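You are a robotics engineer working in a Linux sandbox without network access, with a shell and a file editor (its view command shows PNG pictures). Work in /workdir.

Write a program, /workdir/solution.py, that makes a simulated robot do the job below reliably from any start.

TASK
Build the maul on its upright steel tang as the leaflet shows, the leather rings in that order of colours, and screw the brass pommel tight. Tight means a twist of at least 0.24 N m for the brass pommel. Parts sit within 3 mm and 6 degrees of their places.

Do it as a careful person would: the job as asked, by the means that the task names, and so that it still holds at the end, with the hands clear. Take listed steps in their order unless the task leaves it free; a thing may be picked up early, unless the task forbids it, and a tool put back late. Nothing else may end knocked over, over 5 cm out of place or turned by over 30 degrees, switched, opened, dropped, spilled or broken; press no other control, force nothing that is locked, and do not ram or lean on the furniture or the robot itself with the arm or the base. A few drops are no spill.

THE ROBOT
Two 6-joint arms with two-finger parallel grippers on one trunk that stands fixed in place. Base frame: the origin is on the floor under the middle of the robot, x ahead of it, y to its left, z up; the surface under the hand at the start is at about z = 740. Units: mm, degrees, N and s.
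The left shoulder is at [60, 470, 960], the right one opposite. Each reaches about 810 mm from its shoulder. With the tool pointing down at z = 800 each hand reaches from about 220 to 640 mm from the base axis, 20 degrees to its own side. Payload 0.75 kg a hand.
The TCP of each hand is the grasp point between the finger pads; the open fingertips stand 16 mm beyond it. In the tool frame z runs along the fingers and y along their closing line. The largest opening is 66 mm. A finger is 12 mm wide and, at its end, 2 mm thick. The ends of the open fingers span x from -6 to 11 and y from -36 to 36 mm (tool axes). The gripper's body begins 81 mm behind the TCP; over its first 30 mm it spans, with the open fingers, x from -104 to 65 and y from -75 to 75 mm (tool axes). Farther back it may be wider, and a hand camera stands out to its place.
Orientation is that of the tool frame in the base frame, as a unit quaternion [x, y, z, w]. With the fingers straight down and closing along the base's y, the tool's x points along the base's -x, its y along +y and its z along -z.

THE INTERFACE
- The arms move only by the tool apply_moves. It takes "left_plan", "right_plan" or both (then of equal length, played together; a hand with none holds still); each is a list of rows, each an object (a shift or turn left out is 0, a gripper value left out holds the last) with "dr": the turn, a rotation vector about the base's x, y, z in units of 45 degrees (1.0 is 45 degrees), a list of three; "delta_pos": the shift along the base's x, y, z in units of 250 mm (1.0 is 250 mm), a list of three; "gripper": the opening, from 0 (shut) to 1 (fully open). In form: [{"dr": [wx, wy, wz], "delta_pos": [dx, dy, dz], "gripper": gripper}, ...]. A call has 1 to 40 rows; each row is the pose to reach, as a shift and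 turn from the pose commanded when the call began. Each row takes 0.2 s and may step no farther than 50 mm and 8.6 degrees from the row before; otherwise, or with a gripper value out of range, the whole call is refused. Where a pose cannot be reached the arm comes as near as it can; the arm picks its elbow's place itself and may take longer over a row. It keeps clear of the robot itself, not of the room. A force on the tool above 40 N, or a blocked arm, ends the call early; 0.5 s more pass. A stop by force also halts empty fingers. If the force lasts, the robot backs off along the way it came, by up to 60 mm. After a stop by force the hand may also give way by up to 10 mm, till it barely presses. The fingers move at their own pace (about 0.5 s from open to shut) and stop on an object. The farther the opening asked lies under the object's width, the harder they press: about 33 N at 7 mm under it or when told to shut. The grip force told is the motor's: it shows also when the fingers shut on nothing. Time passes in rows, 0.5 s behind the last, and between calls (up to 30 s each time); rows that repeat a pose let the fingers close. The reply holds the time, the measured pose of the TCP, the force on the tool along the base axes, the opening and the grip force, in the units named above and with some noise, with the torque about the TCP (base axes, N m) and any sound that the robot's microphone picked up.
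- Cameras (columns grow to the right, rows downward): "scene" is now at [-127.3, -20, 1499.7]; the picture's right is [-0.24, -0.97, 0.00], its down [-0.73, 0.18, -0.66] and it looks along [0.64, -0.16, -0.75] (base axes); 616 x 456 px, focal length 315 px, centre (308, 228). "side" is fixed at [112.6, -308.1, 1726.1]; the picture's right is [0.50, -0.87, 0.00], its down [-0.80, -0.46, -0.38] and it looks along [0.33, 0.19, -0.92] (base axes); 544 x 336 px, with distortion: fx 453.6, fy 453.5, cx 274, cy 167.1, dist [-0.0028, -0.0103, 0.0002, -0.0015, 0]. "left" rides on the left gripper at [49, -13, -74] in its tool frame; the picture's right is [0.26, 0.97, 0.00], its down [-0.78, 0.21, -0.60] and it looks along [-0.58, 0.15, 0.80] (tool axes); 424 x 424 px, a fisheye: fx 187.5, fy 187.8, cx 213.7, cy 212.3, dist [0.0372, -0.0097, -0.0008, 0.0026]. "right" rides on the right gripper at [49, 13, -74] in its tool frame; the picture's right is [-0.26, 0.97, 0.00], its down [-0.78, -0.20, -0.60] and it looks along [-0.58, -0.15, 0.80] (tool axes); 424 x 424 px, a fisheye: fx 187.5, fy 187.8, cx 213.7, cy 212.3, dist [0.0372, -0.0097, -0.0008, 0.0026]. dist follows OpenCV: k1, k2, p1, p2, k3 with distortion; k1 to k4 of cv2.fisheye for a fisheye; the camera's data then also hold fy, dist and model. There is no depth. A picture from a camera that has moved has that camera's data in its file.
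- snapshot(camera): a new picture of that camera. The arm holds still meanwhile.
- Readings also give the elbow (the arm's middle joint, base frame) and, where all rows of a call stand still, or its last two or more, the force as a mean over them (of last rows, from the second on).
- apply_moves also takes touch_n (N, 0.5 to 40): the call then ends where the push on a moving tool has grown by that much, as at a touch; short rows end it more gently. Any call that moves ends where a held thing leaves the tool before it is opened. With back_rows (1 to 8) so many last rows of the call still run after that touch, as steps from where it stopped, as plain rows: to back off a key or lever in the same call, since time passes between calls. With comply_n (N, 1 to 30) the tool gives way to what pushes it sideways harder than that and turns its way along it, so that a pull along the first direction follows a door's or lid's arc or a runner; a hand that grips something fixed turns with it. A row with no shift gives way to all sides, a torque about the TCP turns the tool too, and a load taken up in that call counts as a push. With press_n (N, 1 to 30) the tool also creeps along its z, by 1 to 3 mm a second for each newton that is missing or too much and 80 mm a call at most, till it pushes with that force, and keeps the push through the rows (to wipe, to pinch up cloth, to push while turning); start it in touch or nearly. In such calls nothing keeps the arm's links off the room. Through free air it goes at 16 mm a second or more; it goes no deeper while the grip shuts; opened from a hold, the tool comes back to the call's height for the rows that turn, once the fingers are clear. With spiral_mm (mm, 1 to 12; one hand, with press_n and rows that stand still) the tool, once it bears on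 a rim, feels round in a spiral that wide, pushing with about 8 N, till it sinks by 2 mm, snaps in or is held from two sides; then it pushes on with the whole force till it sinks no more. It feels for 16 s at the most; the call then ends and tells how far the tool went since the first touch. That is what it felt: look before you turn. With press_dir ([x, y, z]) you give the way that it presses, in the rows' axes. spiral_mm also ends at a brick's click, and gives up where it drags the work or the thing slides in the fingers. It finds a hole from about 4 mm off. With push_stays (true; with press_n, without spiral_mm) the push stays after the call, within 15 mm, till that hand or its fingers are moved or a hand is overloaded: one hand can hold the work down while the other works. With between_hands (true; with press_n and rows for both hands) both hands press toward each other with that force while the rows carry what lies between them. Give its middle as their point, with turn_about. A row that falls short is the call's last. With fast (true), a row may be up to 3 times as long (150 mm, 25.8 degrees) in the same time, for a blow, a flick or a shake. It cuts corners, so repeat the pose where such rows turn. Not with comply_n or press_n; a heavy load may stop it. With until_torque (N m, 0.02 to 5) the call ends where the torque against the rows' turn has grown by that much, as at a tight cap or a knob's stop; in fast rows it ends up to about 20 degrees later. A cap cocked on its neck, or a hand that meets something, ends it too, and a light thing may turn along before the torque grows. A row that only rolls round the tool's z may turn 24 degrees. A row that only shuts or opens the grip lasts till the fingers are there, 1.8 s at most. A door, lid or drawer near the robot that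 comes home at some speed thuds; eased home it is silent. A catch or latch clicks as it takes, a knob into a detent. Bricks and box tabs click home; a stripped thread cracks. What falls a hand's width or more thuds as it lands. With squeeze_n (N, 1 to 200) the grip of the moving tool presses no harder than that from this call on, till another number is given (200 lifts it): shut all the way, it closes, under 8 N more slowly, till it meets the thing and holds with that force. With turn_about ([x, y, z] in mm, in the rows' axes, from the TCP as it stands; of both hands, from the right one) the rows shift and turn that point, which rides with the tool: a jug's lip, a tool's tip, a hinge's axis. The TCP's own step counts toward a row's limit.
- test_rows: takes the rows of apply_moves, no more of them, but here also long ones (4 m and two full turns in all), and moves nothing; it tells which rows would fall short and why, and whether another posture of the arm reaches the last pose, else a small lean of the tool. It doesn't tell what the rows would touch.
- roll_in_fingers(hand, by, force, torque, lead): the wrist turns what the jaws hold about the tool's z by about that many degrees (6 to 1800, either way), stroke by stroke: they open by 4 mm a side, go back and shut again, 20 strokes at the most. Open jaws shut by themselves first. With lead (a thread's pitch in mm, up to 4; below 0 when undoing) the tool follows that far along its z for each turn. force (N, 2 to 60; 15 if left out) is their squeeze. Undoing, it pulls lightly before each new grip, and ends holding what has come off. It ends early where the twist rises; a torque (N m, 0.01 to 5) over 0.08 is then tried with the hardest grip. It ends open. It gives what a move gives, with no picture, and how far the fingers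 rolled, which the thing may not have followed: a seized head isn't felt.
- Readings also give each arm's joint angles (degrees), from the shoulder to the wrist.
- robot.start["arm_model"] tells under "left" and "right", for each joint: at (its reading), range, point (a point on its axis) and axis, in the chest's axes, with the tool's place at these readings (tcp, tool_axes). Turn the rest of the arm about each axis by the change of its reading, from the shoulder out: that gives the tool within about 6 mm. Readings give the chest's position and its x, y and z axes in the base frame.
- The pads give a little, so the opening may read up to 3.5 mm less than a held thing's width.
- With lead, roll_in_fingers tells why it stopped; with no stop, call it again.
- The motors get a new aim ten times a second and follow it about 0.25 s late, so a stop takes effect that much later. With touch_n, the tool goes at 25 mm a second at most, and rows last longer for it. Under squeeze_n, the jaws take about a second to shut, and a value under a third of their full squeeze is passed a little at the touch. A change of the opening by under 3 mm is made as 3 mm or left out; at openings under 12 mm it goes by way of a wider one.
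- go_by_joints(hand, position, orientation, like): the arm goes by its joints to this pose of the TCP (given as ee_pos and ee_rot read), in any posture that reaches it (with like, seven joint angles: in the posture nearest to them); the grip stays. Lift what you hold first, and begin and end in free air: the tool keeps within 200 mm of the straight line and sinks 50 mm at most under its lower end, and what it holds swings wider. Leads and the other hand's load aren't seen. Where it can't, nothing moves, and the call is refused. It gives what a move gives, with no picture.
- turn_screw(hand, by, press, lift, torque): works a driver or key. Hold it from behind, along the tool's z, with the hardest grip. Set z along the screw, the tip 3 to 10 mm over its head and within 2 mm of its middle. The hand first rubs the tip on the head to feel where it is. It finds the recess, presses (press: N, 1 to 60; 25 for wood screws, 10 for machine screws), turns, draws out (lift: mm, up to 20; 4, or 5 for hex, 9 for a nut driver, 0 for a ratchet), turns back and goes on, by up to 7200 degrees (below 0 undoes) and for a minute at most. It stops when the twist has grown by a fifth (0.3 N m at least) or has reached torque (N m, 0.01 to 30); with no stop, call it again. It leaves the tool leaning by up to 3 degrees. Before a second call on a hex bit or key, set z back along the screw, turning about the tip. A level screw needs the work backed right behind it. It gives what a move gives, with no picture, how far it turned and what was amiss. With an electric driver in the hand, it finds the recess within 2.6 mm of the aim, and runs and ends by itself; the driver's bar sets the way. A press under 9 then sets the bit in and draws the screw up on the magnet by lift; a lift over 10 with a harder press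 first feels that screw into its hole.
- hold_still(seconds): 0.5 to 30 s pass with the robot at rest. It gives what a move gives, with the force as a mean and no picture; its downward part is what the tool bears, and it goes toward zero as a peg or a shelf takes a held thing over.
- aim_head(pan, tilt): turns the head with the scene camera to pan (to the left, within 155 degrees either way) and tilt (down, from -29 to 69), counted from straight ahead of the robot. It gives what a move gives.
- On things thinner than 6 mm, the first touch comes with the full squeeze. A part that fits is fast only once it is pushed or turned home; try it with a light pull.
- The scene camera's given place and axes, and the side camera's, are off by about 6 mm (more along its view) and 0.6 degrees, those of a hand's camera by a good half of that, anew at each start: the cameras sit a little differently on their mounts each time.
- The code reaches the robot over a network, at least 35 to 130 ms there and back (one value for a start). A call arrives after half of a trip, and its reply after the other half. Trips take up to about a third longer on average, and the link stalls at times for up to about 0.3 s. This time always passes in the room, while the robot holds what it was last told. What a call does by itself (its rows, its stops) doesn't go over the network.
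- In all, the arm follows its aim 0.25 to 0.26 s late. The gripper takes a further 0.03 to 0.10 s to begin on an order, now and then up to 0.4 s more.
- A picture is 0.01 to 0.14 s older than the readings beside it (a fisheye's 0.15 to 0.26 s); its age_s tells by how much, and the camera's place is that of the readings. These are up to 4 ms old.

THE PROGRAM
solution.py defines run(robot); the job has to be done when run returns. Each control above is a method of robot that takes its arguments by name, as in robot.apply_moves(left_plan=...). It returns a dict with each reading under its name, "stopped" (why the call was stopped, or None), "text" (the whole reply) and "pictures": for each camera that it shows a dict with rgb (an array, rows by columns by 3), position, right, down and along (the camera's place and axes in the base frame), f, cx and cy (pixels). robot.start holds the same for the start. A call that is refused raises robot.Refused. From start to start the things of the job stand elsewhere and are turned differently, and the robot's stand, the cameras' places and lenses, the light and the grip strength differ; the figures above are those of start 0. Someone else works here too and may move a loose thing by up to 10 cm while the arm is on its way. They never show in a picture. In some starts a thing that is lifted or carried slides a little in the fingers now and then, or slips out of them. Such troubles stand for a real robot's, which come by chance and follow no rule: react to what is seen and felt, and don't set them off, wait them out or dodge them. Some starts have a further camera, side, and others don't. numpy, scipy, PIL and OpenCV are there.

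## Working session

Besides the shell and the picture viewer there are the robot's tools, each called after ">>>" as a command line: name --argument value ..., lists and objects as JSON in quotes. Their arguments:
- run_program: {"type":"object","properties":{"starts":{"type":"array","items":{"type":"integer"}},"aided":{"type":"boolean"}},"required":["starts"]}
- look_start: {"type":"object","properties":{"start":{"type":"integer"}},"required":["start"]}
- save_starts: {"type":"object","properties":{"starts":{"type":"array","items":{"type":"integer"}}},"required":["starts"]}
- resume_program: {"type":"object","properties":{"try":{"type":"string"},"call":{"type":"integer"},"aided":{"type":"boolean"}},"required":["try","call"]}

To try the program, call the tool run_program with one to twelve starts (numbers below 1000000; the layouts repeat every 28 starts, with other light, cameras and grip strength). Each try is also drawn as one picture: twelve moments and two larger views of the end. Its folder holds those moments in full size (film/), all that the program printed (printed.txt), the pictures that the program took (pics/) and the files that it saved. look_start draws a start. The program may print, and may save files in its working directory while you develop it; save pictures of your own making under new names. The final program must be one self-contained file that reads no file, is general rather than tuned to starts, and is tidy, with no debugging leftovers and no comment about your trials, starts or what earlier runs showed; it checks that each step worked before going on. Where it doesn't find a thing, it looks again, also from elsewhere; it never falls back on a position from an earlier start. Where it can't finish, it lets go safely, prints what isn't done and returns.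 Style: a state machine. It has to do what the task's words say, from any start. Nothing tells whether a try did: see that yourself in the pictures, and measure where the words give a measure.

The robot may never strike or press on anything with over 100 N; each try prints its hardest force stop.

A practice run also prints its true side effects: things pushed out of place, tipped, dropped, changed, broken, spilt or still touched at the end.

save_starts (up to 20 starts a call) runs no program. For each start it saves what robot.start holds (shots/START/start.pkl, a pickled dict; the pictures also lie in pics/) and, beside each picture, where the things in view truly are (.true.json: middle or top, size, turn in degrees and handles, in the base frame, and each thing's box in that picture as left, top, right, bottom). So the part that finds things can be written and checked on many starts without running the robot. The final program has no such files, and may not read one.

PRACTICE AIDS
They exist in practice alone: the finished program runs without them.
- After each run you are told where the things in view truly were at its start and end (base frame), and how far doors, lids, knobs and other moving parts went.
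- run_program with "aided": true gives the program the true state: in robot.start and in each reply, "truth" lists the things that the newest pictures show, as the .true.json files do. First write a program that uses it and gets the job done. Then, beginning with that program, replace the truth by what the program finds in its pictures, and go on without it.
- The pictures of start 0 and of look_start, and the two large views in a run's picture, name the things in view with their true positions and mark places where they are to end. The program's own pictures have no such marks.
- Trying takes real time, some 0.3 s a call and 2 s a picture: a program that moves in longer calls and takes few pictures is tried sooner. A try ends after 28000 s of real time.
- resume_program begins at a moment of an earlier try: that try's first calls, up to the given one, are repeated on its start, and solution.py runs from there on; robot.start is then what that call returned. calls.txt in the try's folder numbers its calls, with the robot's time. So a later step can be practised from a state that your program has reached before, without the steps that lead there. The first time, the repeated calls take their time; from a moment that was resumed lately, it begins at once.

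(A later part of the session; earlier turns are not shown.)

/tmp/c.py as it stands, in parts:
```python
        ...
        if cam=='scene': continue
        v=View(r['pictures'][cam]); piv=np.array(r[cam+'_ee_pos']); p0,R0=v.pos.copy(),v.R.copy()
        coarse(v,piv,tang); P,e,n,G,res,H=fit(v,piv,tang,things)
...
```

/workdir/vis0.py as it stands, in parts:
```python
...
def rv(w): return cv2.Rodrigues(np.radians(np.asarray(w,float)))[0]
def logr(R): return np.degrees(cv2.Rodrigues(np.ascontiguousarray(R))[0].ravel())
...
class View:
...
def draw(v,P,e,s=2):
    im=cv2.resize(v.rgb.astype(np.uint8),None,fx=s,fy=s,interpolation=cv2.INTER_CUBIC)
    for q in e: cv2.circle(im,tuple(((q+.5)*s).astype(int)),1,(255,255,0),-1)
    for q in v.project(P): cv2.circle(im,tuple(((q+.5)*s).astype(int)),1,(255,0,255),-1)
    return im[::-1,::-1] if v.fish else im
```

```bash
cd /workdir; cat >> vis0.py <<'E'
def ry(a): return rv([0,a,0])
def rz(a): return rv([0,0,a])
def fk(side,q):
    s=1 if side=='right' else -1
    B=rz(s*q[0]); R=B@ry(q[1]+q[2])@rz(s*q[3])@ry(q[4])@rz(s*q[5])
    return np.array([60,-470*s,960.])+B@(ry(q[1])@[60,0,300]+ry(q[1]+q[2])@[0,0,300])+R@[0,0,199.8],R
E
python3 - <<'E'
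import re
s=open('/tmp/c.py').read()
s=s.replace("    ims=[]\n","""    ims=[]; st=pickle.load(open(f'shots/{s}/start.pkl','rb'))
    Q=[(l.split()[0],np.delete(eval(l[l.rindex('['):]),2)) for l in open(f'runs/006_start{s}/printed.txt') if ' cmd ' in l]
""")
s=s.replace("piv=np.array(r[cam+'_ee_pos']); ","""r={}
        v0=View(st['pictures'][cam]); Rs=Rot.from_quat(st[cam+'_ee_rot']).as_matrix(); mR=Rs.T@v0.R; mp=Rs.T@(v0.pos-st[cam+'_ee_pos'])
        Rt=v.R@mR.T; piv=v.pos-Rt@mp
        q=min([q for c,q in Q if c==cam],key=lambda q:np.linalg.norm(fk(cam,q)[0]-piv)+np.linalg.norm(logr(fk(cam,q)[1].T@Rt)))
        r[cam+'_joint angles']=q; r[cam+'_ee_rot']=Rot.from_matrix(Rt).as_quat(); fe=(fk(cam,q)[0]-piv,logr(fk(cam,q)[1].T@Rt))
        """)
s=s.replace(".astype(int))\n        out",".astype(int),np.round(fe[0],1))\n        out")
open('/tmp/c.py','w').write(s)
E
python3 /tmp/c.py
```

```text
9 right 163 rms 0.09 rot [-0.24 -1.78  1.92] tool [-1.07 -1.58 -1.82] sh [-9.07 11.27  4.52] sd [0.06 0.21 1.25 0.62] [ 37  -2 119 -55  16  64] [ 0.5  0.5 -0.1]
9 right 170 rms 0.06 rot [-0.65 -1.18  1.94] tool [-1.09 -0.64 -1.99] sh [-12.64  10.98   5.04] sd [0.1  0.17 1.45 1.2 ] [ 35  -2 122 -82   3  85] [0.9 0.5 0.1]
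9 right 172 rms 0.07 rot [-0.71 -1.19  1.93] tool [-1.05 -0.59 -2.05] sh [-12.94  10.75   5.55] sd [0.1  0.16 1.47 1.24] [ 35  -3 123 -83   2  85] [ 1.   0.3 -0.4]
9 right 162 rms 0.08 rot [-0.31 -2.42  1.34] tool [ 0.1  -2.52 -1.17] sh [-3.07 10.47  5.11] sd [0.07 0.16 0.77 0.43] [ 45  22  81 -35  54  45] [ 0.7 -0.1  0. ]
9 right 179 rms 0.11 rot [-0.36 -2.66  0.55] tool [ 1.38 -2.33 -0.44] sh [-1.93  8.83  3.97] sd [0.05 0.16 0.81 0.43] [ 48  31  58 -25  76  23] [ 0.6 -0.6 -0.6]
9 right 38 rms 0.04 rot [-0.27 -2.42  1.04] tool [ 0.   -2.55 -0.68] sh [-0.06 -0.74  0.27] sd [1.42 1.58 7.85 9.03] [ 28  36  54 -27  62  28] [ 0.2  0.  -0.3]
9 right 114 rms 0.08 rot [-0.18 -2.4   1.42] tool [-0.87 -2.52 -0.83] sh [-4.84 13.24  5.36] sd [0.12 0.28 1.32 1.11] [ 54  29  69 -50  62  70] [ 0.4  0.8 -0.4]
9 right 131 rms 0.09 rot [-1.34 -2.39  0.92] tool [ 0.89 -1.41 -2.36] sh [-4.77  7.16  4.98] sd [0.11 0.25 1.21 1.17] [27 16 93  2 21 -8] [ 1.3 -0.1 -0.3]
9 right 110 rms 0.08 rot [-0.01 -1.36  2.02] tool [-0.34 -1.59 -1.81] sh [-3.82 13.06  3.69] sd [0.06 0.06 0.23 0.16] [ 34  17 117 -46  18  40] [ 1.  -0.1 -0.4]
9 right 151 rms 0.18 rot [ 0.05 -1.45  2.68] tool [-1.57 -1.43 -2.19] sh [-6.87 15.    5.23] sd [0.03 0.08 0.3  0.25] [ 29  24 123   0 -18  -5] [ 1.2  0.1 -0.4]
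9 right 157 rms 0.10 rot [-0.54 -0.4   2.18] tool [-1.3  -0.37 -1.84] sh [-7.76 14.68  1.48] sd [0.03 0.1  0.43 0.24] [  34   17  120 -115   17  123] [ 0.9  0.1 -0.2]
9 right 109 rms 0.07 rot [-0.   -0.75  2.94] tool [-2.19 -0.95 -1.87] sh [-5.74 10.79 -0.5 ] sd [0.1  0.14 0.44 0.53] [  32   18  121 -108   23  123] [ 0.7 -0.1 -0.2]
9 right 101 rms 0.10 rot [-0.51 -1.52  1.85] tool [-0.05 -1.69 -1.77] sh [-1.47 13.74  4.2 ] sd [0.07 0.1  0.36 0.21] [ 35  20 106 -43  31  47] [0.8 0.2 0.1]
9 right 82 rms 0.09 rot [-0.67 -1.89  1.44] tool [ 1.33 -1.64 -1.27] sh [-0.06 11.16  3.3 ] sd [0.08 0.1  0.31 0.22] [ 35  31  86 -27  52  14] [0.5 0.2 0.4]
9 right 196 rms 0.14 rot [-0.51 -2.    1.79] tool [ 0.61 -1.49 -2.21] sh [-2.45  9.77  2.99] sd [0.07 0.07 0.16 0.32] [ 28  -3 139 -14  10  -5] [ 0.6 -0.4 -0.3]
9 right 152 rms 0.20 rot [-0.66  0.28  1.85] tool [-1.14  0.37 -1.58] sh [-8.45 12.43  0.46] sd [0.03 0.07 0.24 0.17] [  34   24  126 -148   23  154] [ 0.6  0.4 -0.3]
9 left 124 rms 0.07 rot [-1.88  1.8   0.63] tool [ 1.   -0.58 -2.42] sh [3.97 9.28 2.75] sd [0.13 0.14 0.88 1.08] [ 40  31  70  29  30 -34] [-0.2 -0.5 -0.1]
9 left 186 rms 0.08 rot [-2.02  1.89  0.47] tool [ 1.57 -0.86 -2.15] sh [2.91 7.48 3.46] sd [0.07 0.11 0.71 0.44] [ 42  31  64  20  44 -29] [-0.5 -0.1 -1.5]
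9 left 93 rms 0.08 rot [-4.45  4.49 -0.06] tool [ 2.77  1.44 -5.49] sh [17.92 40.14 15.42] sd [0.42 0.77 1.44 5.88] [ 42  15 101 -90   9  95] [ 0.6  0.  -0.9]
9 left 80 rms 0.10 rot [-2.91  0.75  1.77] tool [-0.67 -2.24 -2.59] sh [15.65 14.87  0.6 ] sd [0.24 0.18 2.05 2.35] [  35   25   84 -110  -26  101] [-0.   0.2 -0.5]
9 left 284 rms 0.13 rot [-3.23  0.63 -0.02] tool [ 2.63 -1.89 -0.57] sh [5.3  2.09 3.95] sd [0.06 0.12 0.61 0.24] [  36   39   43 -175  -84  170] [ 0.2  0.3 -0.5]
9 left 275 rms 0.11 rot [-3.03  0.87  0.14] tool [ 2.68 -1.45 -0.82] sh [6.05 2.7  3.66] sd [0.06 0.12 0.6  0.23] [  37   36   50 -176  -79  173] [-0.5 -0.1 -0.3]
9 left 239 rms 0.12 rot [-3.03  0.71 -0.25] tool [ 1.69 -2.54 -0.66] sh [5.59 4.73 5.92] sd [0.07 0.1  0.55 0.33] [  35   55   16 -165  -85  149] [ 0.1  0.9 -1.3]
9 left 250 rms 0.10 rot [-3.6   1.02  0.23] tool [ 1.47 -3.44 -0.33] sh [ 6.41 -0.69  4.02] sd [0.05 0.12 0.6  0.44] [  45   46   33 -168  -92  145] [-0.4  0.2 -0.8]
9 left 259 rms 0.17 rot [-2.93 -0.05  1.99] tool [ 0.45 -2.97 -1.88] sh [7.36 1.16 4.64] sd [0.04 0.08 0.28 0.31] [  21   18  102 -167  -57  121] [-0.3  1.1 -0.1]
9 left 213 rms 0.09 rot [-2.03 -0.56  2.54] tool [-0.42 -1.81 -2.73] sh [7.93 7.02 4.2 ] sd [0.07 0.07 0.19 0.28] [  22   12  123 -148  -21  127] [ 0.2  0.5 -0.8]
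9 left 251 rms 0.13 rot [-2.13  0.2   2.68] tool [-0.95 -2.04 -2.58] sh [11.1   4.43  5.3 ] sd [0.03 0.06 0.12 0.31] [  34   20  113 -138  -33   98] [ 0.2  0.8 -0.4]
9 left 177 rms 0.15 rot [-2.28 -0.13  2.54] tool [-0.8  -2.17 -2.51] sh [10.21  6.1   5.39] sd [0.04 0.07 0.26 0.18] [  23   23  107 -141  -36  101] [-0.5  0.9 -0.8]
9 left 173 rms 0.18 rot [-3.11  0.77  1.41] tool [ 2.09 -2.64 -0.97] sh [5.98 0.33 3.08] sd [0.03 0.09 0.28 0.2 ] [  34   42   66 -174  -78  148] [-0.6  0.7 -0.8]
9 left 282 rms 0.14 rot [-2.15 -0.25  2.67] tool [-1.63 -1.98 -2.29] sh [11.21  6.26  5.39] sd [0.04 0.08 0.18 0.43] [  15    8  128 -124  -40   68] [-0.3  0.8 -0.3]
9 left 245 rms 0.13 rot [-2.62  0.31  2.31] tool [ 0.09 -2.62 -2.32] sh [8.79 2.81 4.86] sd [0.03 0.06 0.17 0.22] [  30   25  101 -160  -46  118] [ 0.1  0.9 -0.4]
9 left 192 rms 0.10 rot [-1.93 -0.54  2.65] tool [-1.21 -1.75 -2.55] sh [9.37 9.69 4.54] sd [0.05 0.06 0.33 0.18] [  17   21  114 -125  -26   91] [-0.4  0.8 -0.4]
23 right 106 rms 0.06 rot [ 8.54  1.23 -7.02] tool [ 0.92  1.61 10.97] sh [  0.67 -13.13  -4.75] sd [0.23 0.26 1.55 0.82] [ 16 -24 140 -55  18  65] [0.8 0.  0.9]
23 right 289 rms 0.11 rot [ 6.4   3.23 -7.22] tool [-2.61  0.76  9.8 ] sh [ 0.11 -2.89 -1.88] sd [0.03 0.08 0.38 0.31] [ 27 -19 125  -4  45   9] [1.1 0.3 0.8]
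23 right 317 rms 0.12 rot [ 4.71  3.59 -7.04] tool [-3.93  0.47  8.31] sh [-0.99  0.48 -0.45] sd [0.05 0.09 0.43 0.32] [ 32 -11 109   1  68   0] [0.8 0.4 0.2]
23 right 158 rms 0.06 rot [ 7.34  1.56 -6.34] tool [-3.46  0.26  9.19] sh [ 0.62 -4.31 -1.38] sd [0.16 0.21 1.11 0.4 ] [  5   0 101   3  50  -5] [ 0.9  0.3 -0. ]
23 right 223 rms 0.12 rot [ 6.2   4.02 -6.62] tool [-0.25  2.71  9.55] sh [ 0.04 -8.44 -7.11] sd [0.04 0.13 0.71 0.51] [ 46 -18 124 -37  42  55] [0.5 0.4 0.5]
23 right 171 rms 0.11 rot [ 7.32  2.64 -6.21] tool [-0.88 -2.69  9.55] sh [ 0.97 -4.28 11.29] sd [0.1  0.19 1.21 1.17] [  0 -14 123  42  43 -64] [0.6 0.9 1.3]
23 right 262 rms 0.11 rot [ 7.53  4.17 -5.55] tool [-2.13 -1.21  9.94] sh [ 4.31 -0.28  2.96] sd [0.05 0.09 0.48 0.46] [ 18 -37 140  24  36 -32] [0.9 0.7 0.7]
23 right 271 rms 0.10 rot [ 5.57  2.65 -6.84] tool [-4.15 -1.44  8.1 ] sh [0.49 0.87 1.14] sd [0.05 0.12 0.65 0.22] [ 13   8  91   8  69 -26] [ 0.7  0.8 -0.1]
23 right 145 rms 0.11 rot [ 4.34  0.66 -9.44] tool [-3.42 -0.91  9.79] sh [3.01 1.12 0.66] sd [0.06 0.06 0.12 0.21] [-10   4 130   5  42 -32] [0.8 0.6 0.1]
23 right 230 rms 0.14 rot [ 4.01  2.18 -9.13] tool [-3.69 -0.04  9.52] sh [1.37 2.03 0.66] sd [0.04 0.06 0.14 0.3 ] [ 15 -10 137   3  48 -14] [ 0.8  0.2 -0.2]
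23 right 164 rms 0.15 rot [ 5.58  1.63 -8.9 ] tool [-1.33 -1.51 10.44] sh [ 5.76 -3.87  2.68] sd [0.03 0.06 0.12 0.16] [ -3   1 139  38  23 -66] [ 0.5  0.1 -0.2]
23 right 116 rms 0.11 rot [ 5.76  0.96 -8.79] tool [-1.5  -0.81 10.42] sh [ 4.21 -4.1   1.29] sd [0.05 0.07 0.16 0.23] [ -6  -2 140  29  21 -47] [0.4 0.1 0.2]
23 right 166 rms 0.10 rot [ 3.74  1.51 -9.78] tool [-3.06  0.01 10.13] sh [ 1.85 -0.34 -0.06] sd [0.05 0.05 0.09 0.19] [  6   2 137   4  37 -17] [ 0.5  0.5 -0.4]
23 right 234 rms 0.13 rot [ 5.25  2.58 -8.85] tool [-1.3  -1.68 10.39] sh [ 6.28 -3.17  3.21] sd [0.03 0.05 0.12 0.18] [  6   0 138  37  26 -66] [1.  0.7 0.3]
23 right 152 rms 0.11 rot [ 4.56  1.06 -9.01] tool [-3.82  0.02  9.41] sh [1.97 1.48 0.38] sd [0.08 0.07 0.19 0.25] [ -1  -1 127   2  49 -14] [ 0.9 -0.   0.2]
23 right 200 rms 0.12 rot [ 4.59  1.18 -8.94] tool [-3.87 -0.62  9.33] sh [2.89 4.27 0.14] sd [0.07 0.08 0.16 0.48] [ -1 -18 142   4  51 -23] [0.9 0.4 0.1]
23 left 222 rms 0.12 rot [ 2.28 -3.71 -2.05] tool [-1.56  1.45  4.32] sh [ -6.63 -10.75  -8.81] sd [0.06 0.11 0.59 0.4 ] [ 52  43  46  23  52 -32] [-0.2 -2.   0. ]
23 left 222 rms 0.13 rot [ 2.24 -3.   -2.6 ] tool [-1.96 -0.96  4.01] sh [  1.84 -10.06  -5.85] sd [0.06 0.14 0.79 0.43] [ 58  36  47 -10  70  21] [ 0.5 -0.6  0.2]
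23 left 191 rms 0.12 rot [ 2.87 -3.86 -1.89] tool [-0.17  2.01  4.76] sh [ -8.74 -10.55  -6.77] sd [0.08 0.12 0.9  0.61] [ 45  31  71  63  34 -73] [-0.4 -1.8  1.1]
23 left 199 rms 0.11 rot [ 2.28 -3.82 -2.92] tool [-0.23 -0.21  5.32] sh [ -6.62 -12.48  -4.25] sd [0.07 0.1  0.66 0.57] [ 67  44  50 -15  34  19] [ 0.  -1.2 -0.1]
23 left 223 rms 0.11 rot [ 1.72 -3.82 -2.  ] tool [-1.5  1.3  4.2] sh [ -5.   -10.83  -8.18] sd [0.06 0.1  0.43 0.59] [ 61  44  44  21  52 -29] [-0.5 -2.1  0.9]
23 left 271 rms 0.14 rot [ 2.32 -3.12 -3.39] tool [-1.63 -1.14  4.76] sh [ 2.01 -9.72 -6.9 ] sd [0.05 0.07 0.29 0.39] [ 69  32  61 -17  63  36] [ 0.4 -0.8 -0.3]
23 left 218 rms 0.14 rot [ 2.76 -3.07 -2.75] tool [-1.   -1.05  4.74] sh [  0.86 -10.63  -2.38] sd [0.04 0.1  0.61 0.42] [ 65  29  69 -30  47  45] [ 0.3 -1.1  0.8]
23 left 236 rms 0.11 rot [ 2.41 -3.8  -1.95] tool [-1.84  0.46  4.53] sh [ -3.52 -10.77  -5.84] sd [0.06 0.11 0.63 0.57] [59 39 47  5 50 -6] [-0.1 -1.4 -0.3]
23 left 171 rms 0.19 rot [ 2.24 -3.64 -3.47] tool [-0.48  1.14  5.36] sh [ -7.45 -12.77  -7.02] sd [0.04 0.1  0.21 0.42] [ 56  39  84  44  18 -54] [ 0.3 -1.8  0.6]
23 left 269 rms 0.19 rot [ 1.95 -2.44 -4.19] tool [-0.83  1.28  5.  ] sh [-3.47 -8.35 -5.81] sd [0.03 0.06 0.17 0.28] [ 54  22 108  21  27 -35] [ 0.1 -2.1  0.4]
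23 left 184 rms 0.17 rot [ 1.58 -3.41 -4.27] tool [0.51 1.21 5.54] sh [-5.34 -8.92 -8.14] sd [0.06 0.09 0.4  0.75] [ 64  28 104  71  15 -83] [-0.5 -1.9  0.4]
23 left 209 rms 0.21 rot [ 1.46 -2.2  -3.93] tool [-2.12 -0.78  4.16] sh [ 4.57 -6.34 -8.13] sd [0.04 0.07 0.22 0.36] [67 32 86 -2 57 30] [ 0.3 -0.9 -0.1]
23 left 232 rms 0.20 rot [ 1.97 -2.82 -3.85] tool [-1.47 -0.08  4.95] sh [ 0.98 -9.71 -6.13] sd [0.04 0.07 0.18 0.39] [65 22 96 -7 37 17] [ 0.1 -1.9 -0.3]
23 left 171 rms 0.18 rot [ 1.79 -3.44 -3.29] tool [-0.12  1.88  4.73] sh [ -9.54 -11.31  -8.49] sd [0.05 0.09 0.22 0.4 ] [ 52  40  83  57  33 -81] [-0.4 -1.9 -0.1]
23 left 190 rms 0.19 rot [ 2.21 -3.69 -3.56] tool [-0.47  0.79  5.51] sh [ -6.16 -13.    -6.69] sd [0.05 0.1  0.16 0.57] [ 59  31  94  40  12 -46] [-0.3 -2.  -0. ]
23 left 231 rms 0.16 rot [ 1.78 -2.23 -3.72] tool [-2.49 -0.19  3.97] sh [ 2.43 -6.69 -7.76] sd [0.04 0.07 0.17 0.3 ] [53 33 78  0 63  7] [ 0.6 -1.7  0.2]
25 right 169 rms 0.09 rot [2.01 0.85 1.11] tool [-2.17 -0.04  1.14] sh [-7.68 -4.28 -0.7 ] sd [0.05 0.15 0.81 0.51] [ 41  -9 128 -59  16  68] [0.2 0.2 0.1]
25 right 164 rms 0.08 rot [1.43 1.17 1.08] tool [-1.85  0.14  1.06] sh [-6.3  -6.25 -1.39] sd [0.08 0.14 0.92 0.86] [ 39 -10 130 -96   3  98] [ 0.3  0.7 -0.3]
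25 right 167 rms 0.09 rot [1.29 0.98 1.27] tool [-1.91  0.05  0.77] sh [-5.96 -6.38 -1.51] sd [0.08 0.13 0.97 0.83] [ 39 -10 131 -97   2  99] [0.4 0.4 0.3]
25 right 153 rms 0.07 rot [2.22 1.79 2.38] tool [-3.63  0.65 -0.45] sh [-7.41 -2.05 -3.14] sd [0.05 0.17 0.83 0.4 ] [ 50  15  92 -38  53  49] [0.2 1.  0.4]
25 right 172 rms 0.10 rot [2.79 2.38 2.98] tool [-4.51 -0.21 -1.38] sh [-5.95 -0.44 -1.99] sd [0.06 0.14 0.74 0.33] [ 53  22  72 -27  72  26] [ 0.4  0.5 -0.1]
25 right 48 rms 0.06 rot [1.62 2.01 2.14] tool [-2.91  1.39 -0.91] sh [-0.3   3.53 -0.56] sd [1.36 1.4  7.36 8.81] [ 31  25  72 -30  56  33] [ 0.1 -0.4 -0.3]
25 right 119 rms 0.09 rot [1.08 3.12 2.54] tool [-2.9   2.85 -0.91] sh [-6.71 -3.27 -6.29] sd [0.12 0.22 1.15 0.78] [ 59  21  81 -52  61  75] [-0.2  0.5 -0.1]
25 right 86 rms 0.08 rot [ 1.49 -0.83 -0.38] tool [-0.13 -1.47  0.92] sh [  1.45 -13.13  11.13] sd [0.24 0.68 1.8  4.07] [ 30   8 104   0  18  -6] [-0.1  0.6 -0.4]
25 right 123 rms 0.13 rot [2.42 1.27 0.44] tool [-2.44 -0.41  1.22] sh [-5.77 -3.47 -0.14] sd [0.05 0.06 0.21 0.18] [ 38  10 127 -58  16  53] [-0.1  0.3 -0.5]
25 right 161 rms 0.21 rot [ 0.48 -2.25 -1.75] tool [ 2.06 -1.98  0.47] sh [  4.42 -12.95   6.18] sd [0.03 0.08 0.33 0.26] [ 32  19 132   0 -22  -6] [0.4 0.4 0. ]
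25 right 153 rms 0.10 rot [ 0.32  2.69 -0.41] tool [-0.55  2.46  1.07] sh [ -8.38 -11.26  -6.11] sd [0.04 0.08 0.34 0.24] [  39   12  129 -120   21  131] [0.1 0.6 0.4]
25 right 125 rms 0.12 rot [ 0.48  2.95 -0.23] tool [-0.54  2.86  0.71] sh [-10.16  -9.82  -6.56] sd [0.05 0.1  0.28 0.3 ] [  37   12  130 -110   26  129] [ 0.6  0.2 -0.2]
25 right 111 rms 0.12 rot [2.19 1.66 1.13] tool [-2.89  0.61  0.36] sh [-7.82 -2.07 -2.18] sd [0.06 0.1  0.3  0.27] [ 39  14 117 -50  30  57] [ 0.   0.6 -0.2]
25 right 93 rms 0.11 rot [3.16 1.96 1.25] tool [-3.85 -0.73 -0.1 ] sh [-6.06 -0.33 -0.79] sd [0.08 0.13 0.38 0.4 ] [ 39  24  99 -30  47  19] [-0.1  0.7 -0.3]
25 right 230 rms 0.19 rot [ 1.73 -1.55 -0.59] tool [ 0.65 -2.12  0.91] sh [ 1.09 -4.93  4.76] sd [0.05 0.06 0.16 0.24] [ 31 -11 147  -5   8 -18] [ 0.1  0.3 -0.3]
25 right 141 rms 0.25 rot [-1.12  2.72 -1.71] tool [1.17 3.07 0.92] sh [ -6.98 -15.19  -5.19] sd [0.03 0.09 0.34 0.26] [  38   19  136 -148   29  158] [ 0.4  0.3 -0. ]
25 left 134 rms 0.08 rot [-0.35 -1.08  0.55] tool [-0.88 -0.86  0.29] sh [-3.99  7.75  2.34] sd [0.13 0.13 0.91 1.02] [ 43  24  81  33  26 -39] [-0.2 -1.1  0.2]
25 left 184 rms 0.16 rot [-0.94 -1.14  0.22] tool [-0.58 -1.34  0.29] sh [-2.95  6.95  0.15] sd [0.08 0.12 0.79 0.48] [ 45  24  76  22  40 -32] [ 0.4 -1.4 -0.1]
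25 left 120 rms 0.13 rot [-0.68 -0.83 -0.12] tool [ 0.08 -1.08  0.09] sh [-7.34  5.07 -2.14] sd [0.1  0.16 1.17 1.01] [ 45  11 104 -34   6  36] [ 0.7 -0.1  0.4]
25 left 123 rms 0.11 rot [-0.26 -1.53 -0.36] tool [-0.13 -1.3   0.9 ] sh [-7.65  5.43 -0.6 ] sd [0.11 0.17 1.17 1.12] [ 45  11 104 -27   6  28] [ 0.2 -0.9  0.8]
25 left 122 rms 0.11 rot [-0.6  -0.72 -0.98] tool [ 0.22 -1.17  0.65] sh [-6.76  0.73  1.64] sd [0.08 0.14 0.73 0.33] [ 46  22  72 -18  78  12] [ 0.4 -0.5 -0.5]
25 left 168 rms 0.10 rot [-0.15 -0.34 -1.01] tool [ 0.48 -0.58  0.76] sh [-8.87 -0.   -0.51] sd [0.07 0.11 0.6  0.4 ] [ 57  13  87 -29  72  51] [ 0.1 -0.6 -0.5]
25 left 158 rms 0.13 rot [-0.32 -1.02 -0.74] tool [ 0.16 -1.11  0.67] sh [-8.32  4.49 -1.03] sd [0.09 0.17 1.2  0.9 ] [ 52  13  91 -26  40  28] [ 0.1 -1.2  0.7]
25 left 223 rms 0.15 rot [-0.67 -0.57 -0.76] tool [ 0.2  -1.02  0.52] sh [-5.14  2.97  0.49] sd [0.06 0.11 0.37 0.69] [ 64  12  92 -20  55  17] [ 0.6 -0.7  0. ]
25 left 173 rms 0.22 rot [-0.43 -0.54 -0.5 ] tool [ 0.04 -0.78  0.33] sh [-4.1   1.29  2.96] sd [0.08 0.14 0.27 0.97] [ 39 -12 143 -22  25   9] [ 0.4 -1.2  0.5]
25 left 187 rms 0.17 rot [ 0.37  0.15 -0.33] tool [0.17 0.33 0.36] sh [-4.64  7.48 -1.59] sd [0.04 0.07 0.31 0.43] [  61    2  147 -130   16  133] [ 0.1 -1.2  0.7]
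25 left 195 rms 0.15 rot [ 0.9   0.45 -0.  ] tool [-0.21  0.92  0.35] sh [-7.37  3.99  0.04] sd [0.06 0.05 0.16 0.27] [  42    2  146 -148   12  145] [ 0.3 -1.1  1. ]
25 left 184 rms 0.24 rot [-0.7  -0.34 -0.81] tool [ 0.32 -0.94  0.54] sh [-5.54  1.31  1.5 ] sd [0.05 0.08 0.15 0.29] [ 53  21 103 -21  59  22] [ 0.3 -1.   0. ]
25 left 215 rms 0.36 rot [-0.46 -0.08 -0.49] tool [ 0.37 -0.51  0.26] sh [-4.32  2.04  2.47] sd [0.05 0.08 0.2  0.42] [ 54   5 134 -39  23  35] [ 0.4 -1.   0.2]
25 left 122 rms 0.16 rot [ 0.51  0.47 -0.02] tool [-0.11  0.64  0.25] sh [-9.22  2.    0.31] sd [0.1  0.08 0.16 0.38] [  40    3  143 -114   17  121] [ 0.2 -0.5  0.5]
25 left 196 rms 0.23 rot [-0.59 -0.41 -0.68] tool [ 0.17 -0.86  0.46] sh [-3.75  3.89  2.01] sd [0.04 0.08 0.16 0.42] [ 57   9 127 -32  24  24] [ 0.4 -1.2  0.5]
25 left 198 rms 0.14 rot [ 0.62  0.48 -0.1 ] tool [-0.09  0.71  0.34] sh [-7.93  2.63 -0.06] sd [0.06 0.05 0.14 0.23] [  51    5  142 -108   20  120] [ 0.2 -0.4  0.5]
```

```bash
cd /workdir; cat > /tmp/k.py <<'E'
import sys,pickle; sys.path.insert(0,'/workdir')
from vis0 import *
from scipy.optimize import least_squares
D=pickle.load(open('/tmp/cal.pkl','rb'))
def grav(side,q):
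    s=1 if side=='right' else -1
    A=ry(q[1]+q[2]); B=A@rz(s*q[3]); C=B@ry(q[4])
    hand=C@[0,0,1.]; F=-Z
    t5=np.cross(hand,F); fore=A@[0,0,1.]; up=ry(q[1])@[0.2,0,1]
    return np.array([0,np.cross(up+0.7*fore+0.15*hand,F)[1],np.cross(fore+0.25*hand,F)[1],s*t5@fore,t5@B[:,1],0])
def model(side,d,x):
    q=np.array(d['q'],float); g=grav(side,q)
    p1,R1=fk(side,q); p2,R2=fk(side,q+x[:6]+x[18:24]*g+x[24:30]*np.tanh(g*10)+x[30:36]*q/57)
    Rb=rv(x[15:18]); S=np.array([60,470 if side=='left' else -470,900.])
    p2=S+Rb@(p2-S)+x[12:15]; R2=Rb@R2
    cp=R1.T@(d['p0']-p1); cR=R1.T@d['R0']
    return p2+R2@(cp+x[6:9]), R2@rv(x[9:12])@cR
def resid(side,ds,x):
    o=[]
    for d in ds:
        pos,R=model(side,d,x); dR=R@d['R'].T; e=np.r_[logr(dR),pos-d['p']-dR@(d['pos']-d['p'])]
        C=np.linalg.inv(d['H'])*2+np.diag([.05**2]*3+[.3**2]*3)
        o.append((e,np.linalg.solve(np.linalg.cholesky(C),e)))
    return o
for name,sig in (('offs',[5]*6+[3]*3+[.4]*3+[.01]*6+[.001]*18),('offs+base',[5]*6+[3]*3+[.4]*3+[5]*3+[.5]*3+[.001]*18),('+sag',[5]*6+[3]*3+[.4]*3+[5]*3+[.5]*3+[1]*6+[.001]*12),('+play',[5]*6+[3]*3+[.4]*3+[5]*3+[.5]*3+[1]*6+[.5]*6+[.001]*6),('+gain',[5]*6+[3]*3+[.4]*3+[5]*3+[.5]*3+[1]*6+[.5]*6+[1]*6)):
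  print(name); sig=np.array(sig)
  for (s,side),ds in D.items():
    ds=[d for d in ds if np.sqrt(np.linalg.inv(d['H'])[5,5])<2]
    r=least_squares(lambda y:np.r_[np.concatenate([b for a,b in resid(side,ds,y*sig)]),y],np.zeros(36),loss='soft_l1',max_nfev=15)
    E=np.array([a for a,b in resid(side,ds,r.x*sig)]); x=r.x*sig
    print(s,side,'cost %.0f'%r.cost,'rms',np.sqrt((E**2).mean(0)),'q',x[:6],'cam',x[6:12])
    if name!='offs': print('           base',x[12:18],'sag',x[19:23],'play',x[25:29],'gain',x[30:])
E
python3 /tmp/k.py
```

```text
offs
9 right cost 82 rms [0.19 0.3  0.3  1.96 1.63 1.25] q [ 0.7   0.17 -0.32 -1.88 -0.99  0.41] cam [ 0.19  5.28 -3.03  0.25 -0.11 -0.04]
9 left cost 105 rms [0.25 0.2  0.21 1.14 1.08 0.48] q [-1.33 -0.2   0.    3.    0.8  -0.99] cam [ 0.39  0.48 -0.41  0.13 -0.13 -0.  ]
23 right cost 80 rms [0.23 0.18 0.2  1.52 1.1  1.25] q [-1.42  0.15 -0.04  4.4   0.77  5.16] cam [-2.96 -3.61 -0.   -0.4  -0.2   0.05]
23 left cost 110 rms [0.13 0.27 0.28 1.64 1.41 1.41] q [ 1.01  0.7  -0.15 -2.54 -0.41 -2.01] cam [-6.06 -1.42  3.36 -0.26  0.26  0.04]
25 right cost 79 rms [0.14 0.23 0.16 0.58 0.87 1.13] q [-0.85 -1.07  1.04  4.06 -2.11 -3.55] cam [ 3.55 -1.88 -0.6  -0.43 -0.07  0.01]
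25 left cost 71 rms [0.2  0.33 0.16 1.86 1.3  1.21] q [-0.08  0.07  0.09  0.62 -0.69 -0.94] cam [ 4.96  0.21 -4.81 -0.26 -0.37 -0.01]
offs+base
9 right cost 71 rms [0.17 0.28 0.29 1.78 1.44 1.19] q [ 0.55 -0.08 -0.6  -2.02 -1.01  0.32] cam [-1.43  3.37 -2.02  0.25  0.02 -0.04]
           base [-4.84  1.04 -1.19 -0.12  0.36  0.01] sag [ 0.  0.  0. -0.] play [ 0.  0.  0. -0.] gain [ 0.  0. -0. -0.  0.  0.]
9 left cost 85 rms [0.21 0.18 0.16 0.99 0.9  0.6 ] q [-1.17 -0.12 -0.1   2.88  0.82 -0.84] cam [ 0.28  0.35 -0.34  0.1  -0.1  -0.  ]
           base [ 0.45  1.41  0.03 -0.14  0.07  0.01] sag [ 0.  0. -0.  0.] play [-0. -0. -0. -0.] gain [-0.  0. -0.  0. -0. -0.]
23 right cost 84 rms [0.25 0.17 0.19 1.48 1.38 1.32] q [-1.62  0.38 -0.44  4.57  0.88  4.88] cam [-0.3  -0.43 -0.01 -0.1  -0.04  0.04]
           base [ 1.19 -0.97 -0.1   0.2   0.03 -0.02] sag [ 0. -0. -0. -0.] play [-0. -0. -0. -0.] gain [-0.  0. -0. -0. -0.  0.]
23 left cost 93 rms [0.13 0.17 0.27 1.36 1.42 1.17] q [ 0.73 -0.22  0.31 -2.35 -0.3  -2.12] cam [-5.98 -1.18  2.84  0.07  0.03  0.03]
           base [-1.12 -2.67 -1.46  0.72 -0.17 -0.01] sag [ 0.  0.  0. -0.] play [-0.  0.  0.  0.] gain [ 0. -0. -0. -0. -0.  0.]
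25 right cost 48 rms [0.13 0.2  0.16 0.75 0.48 0.66] q [-0.79 -0.55  0.18  3.86 -2.15 -3.67] cam [ 1.25 -0.96  1.36 -0.04  0.09  0.  ]
           base [-5.89 -4.76  1.    0.27  0.45 -0.  ] sag [ 0.  0. -0. -0.] play [-0. -0.  0. -0.] gain [-0.  0. -0. -0.  0.  0.]
25 left cost 65 rms [0.22 0.33 0.16 1.74 1.12 1.18] q [-0.11  0.6  -0.2   0.58 -0.69 -1.  ] cam [ 3.67  1.3  -5.15 -0.28 -0.26 -0.02]
           base [-2.3   0.53 -1.37 -0.32 -0.19  0.  ] sag [ 0.  0. -0.  0.] play [ 0.  0. -0. -0.] gain [-0.  0. -0.  0.  0. -0.]
+sag
9 right cost 65 rms [0.17 0.27 0.29 1.78 1.39 1.15] q [ 0.58 -0.96  0.34 -2.18 -0.99  0.39] cam [-0.88  3.39 -2.51  0.24  0.05 -0.03]
           base [-1.15  3.26 -3.    0.09  0.1   0.  ] sag [ 0.44 -0.24  0.37 -0.14] play [ 0.  0.  0. -0.] gain [ 0. -0.  0. -0. -0.  0.]
9 left cost 57 rms [0.18 0.15 0.11 0.69 0.76 0.46] q [-1.05 -0.22 -0.11  2.7   0.84 -0.67] cam [ 0.46  0.67 -0.69  0.16 -0.19 -0.01]
           base [ 1.    2.39  0.03 -0.23  0.1   0.01] sag [ 0.13 -0.03 -0.11  0.07] play [ 0. -0. -0. -0.] gain [-0.  0.  0.  0. -0. -0.]
23 right cost 83 rms [0.25 0.16 0.19 1.49 1.37 1.32] q [-1.61  0.34 -0.42  4.58  0.9   4.88] cam [-0.29 -0.45 -0.03 -0.09 -0.04  0.04]
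           base [ 1.25 -0.99 -0.14  0.19  0.03 -0.02] sag [ 0.03 -0.01 -0.03 -0.07] play [ 0. -0. -0.  0.] gain [-0. -0. -0. -0. -0.  0.]
23 left cost 84 rms [0.12 0.17 0.26 1.38 1.52 1.03] q [ 0.72  1.37 -0.74 -2.28 -0.32 -2.13] cam [-6.41 -1.65  4.4   0.1  -0.24  0.04]
           base [-1.5  -1.06  2.78  0.38 -0.44 -0.  ] sag [-0.46  0.77  0.64 -0.05] play [-0. -0.  0. -0.] gain [ 0. -0. -0. -0. -0.  0.]
25 right cost 40 rms [0.14 0.18 0.15 0.65 0.33 0.5 ] q [-0.84 -1.91  0.87  3.94 -2.1  -3.73] cam [ 1.34 -2.12 -0.34 -0.21  0.41  0.02]
           base [-4.31 -1.72 -2.62  0.09  0.57 -0.02] sag [ 0.49 -0.28 -0.57 -0.24] play [-0. -0.  0. -0.] gain [-0.  0. -0. -0. -0.  0.]
25 left cost 63 rms [0.22 0.31 0.14 1.6  1.09 1.06] q [-0.13  0.73 -0.43  0.61 -0.77 -1.  ] cam [ 3.38  1.02 -4.48 -0.28 -0.27 -0.02]
           base [-2.37  0.72 -0.78 -0.32 -0.28  0.  ] sag [-0.13  0.38  0.05 -0.03] play [ 0.  0. -0. -0.] gain [-0.  0. -0.  0. -0. -0.]
+play
9 right cost 55 rms [0.15 0.25 0.27 1.73 1.3  1.15] q [ 0.71 -1.    0.3  -2.41 -0.98  0.5 ] cam [-0.89  2.98 -2.4   0.32  0.05 -0.04]
           base [-1.02  2.3  -2.59  0.01  0.16  0.01] sag [ 0.47 -0.24 -0.21 -0.04] play [-0.01  0.    0.48 -0.07] gain [ 0. -0. -0. -0. -0. -0.]
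9 left cost 63 rms [0.19 0.15 0.11 0.83 0.78 0.47] q [-1.09 -0.23 -0.1   2.71  0.83 -0.74] cam [ 0.4   0.51 -0.53  0.14 -0.14 -0.  ]
           base [ 0.77  1.89  0.02 -0.2   0.09  0.01] sag [ 0.11 -0.   -0.06  0.09] play [-0.   -0.   -0.04 -0.06] gain [-0.  0.  0.  0. -0. -0.]
23 right cost 83 rms [0.25 0.16 0.19 1.49 1.38 1.32] q [-1.61  0.34 -0.42  4.58  0.89  4.88] cam [-0.29 -0.44 -0.04 -0.09 -0.03  0.04]
           base [ 1.23 -0.98 -0.14  0.19  0.03 -0.02] sag [ 0.03 -0.01 -0.02 -0.07] play [ 0.   -0.   -0.02  0.  ] gain [-0. -0. -0. -0. -0.  0.]
23 left cost 81 rms [0.11 0.16 0.26 1.35 1.61 0.99] q [ 0.71  1.6  -0.92 -2.28 -0.55 -2.12] cam [-6.6  -1.6   4.45  0.09 -0.32  0.03]
           base [-2.02 -0.41  4.07  0.47 -0.39 -0.01] sag [-0.54  0.83  0.14 -0.14] play [ 0.02 -0.01  0.17  0.25] gain [ 0.  0.  0. -0. -0.  0.]
25 right cost 29 rms [0.1  0.18 0.13 0.67 0.33 0.48] q [-0.71 -1.97  0.74  3.68 -2.1  -3.61] cam [ 1.66 -1.57 -0.21 -0.08  0.3   0.01]
           base [-3.76 -3.25 -1.42 -0.1   0.82 -0.01] sag [ 0.43 -0.21 -1.18 -0.18] play [-0.02  0.01  0.56 -0.01] gain [-0.  0.  0.  0. -0. -0.]
25 left cost 62 rms [0.21 0.32 0.14 1.61 1.07 1.05] q [-0.15  0.74 -0.45  0.62 -0.78 -1.  ] cam [ 3.35  0.86 -4.37 -0.28 -0.27 -0.02]
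           base [-2.47  0.81 -0.6  -0.32 -0.27  0.  ] sag [-0.14  0.41  0.3   0.02] play [ 0.01 -0.   -0.09 -0.03] gain [-0.  0. -0. -0. -0.  0.]
+gain
9 right cost 34 rms [0.14 0.27 0.21 1.4  1.11 1.14] q [ 0.58 -1.18  0.66 -3.2  -0.88  1.24] cam [-2.33  4.35 -1.49  0.34 -0.04 -0.04]
           base [-0.21  0.24 -3.65 -0.09  0.46  0.  ] sag [-0.07  0.03 -0.08 -0.34] play [-0.01  0.01  0.56  0.17] gain [ 0.57  0.39 -0.14 -0.7  -0.11 -0.61]
9 left cost 34 rms [0.13 0.13 0.07 0.45 0.56 0.43] q [-0.86  0.21 -0.62  3.07  0.57 -0.7 ] cam [ 0.44  1.09 -2.34  0.14 -0.39 -0.02]
           base [ 1.54  2.85  0.2  -0.06  0.06  0.01] sag [-0.08  0.36 -0.2   0.91] play [ 0.01 -0.01  0.17 -0.28] gain [-0.13  0.09  0.05  0.06 -0.18  0.04]
23 right cost 36 rms [0.15 0.09 0.14 1.32 0.73 1.25] q [-1.21  0.11  1.74  4.53  1.68  5.23] cam [-1.36 -1.85 -1.76 -0.04 -0.09  0.04]
           base [ 3.42 -2.18 -2.48  0.29 -0.22 -0.01] sag [-0.03 -0.42 -1.22 -0.33] play [-0.01  0.01 -0.04 -0.53] gain [-0.1  -0.35 -0.57 -0.67 -0.45 -0.01]
23 left cost 74 rms [0.1  0.17 0.22 1.43 1.59 1.08] q [ 0.56  0.99  0.92 -2.2  -0.1  -2.15] cam [-6.58 -1.43  4.14  0.05 -0.2   0.03]
           base [-1.4  -1.3   1.61  0.41 -0.45 -0.01] sag [-0.11 -0.12 -0.23 -0.45] play [0.01 0.01 0.12 0.31] gain [ 0.14 -0.53 -0.44 -0.28 -0.49 -0.1 ]
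25 right cost 36 rms [0.12 0.16 0.14 0.76 0.47 0.47] q [-0.75 -1.17  1.31  3.67 -2.16 -3.51] cam [ 1.45 -0.69 -0.05 -0.13  0.09 -0.01]
           base [-1.03 -2.4  -0.77  0.26  0.2  -0.01] sag [-0.   -0.13 -0.04 -0.04] play [-0.01  0.01  0.23 -0.05] gain [ 0.04  0.4  -0.09 -0.06  0.    0.02]
25 left cost 49 rms [0.19 0.26 0.14 0.96 0.83 1.06] q [ 0.02  1.93  1.56  0.59 -0.69 -0.93] cam [ 3.09  1.7  -3.7  -0.26 -0.5  -0.03]
           base [-3.53 -0.39  1.61 -0.08 -0.21 -0.  ] sag [-1.63  0.25  0.54 -0.05] play [ 0.01  0.01 -0.11 -0.02] gain [-0.28  0.59 -0.76  0.06 -0.49  0.07]
```

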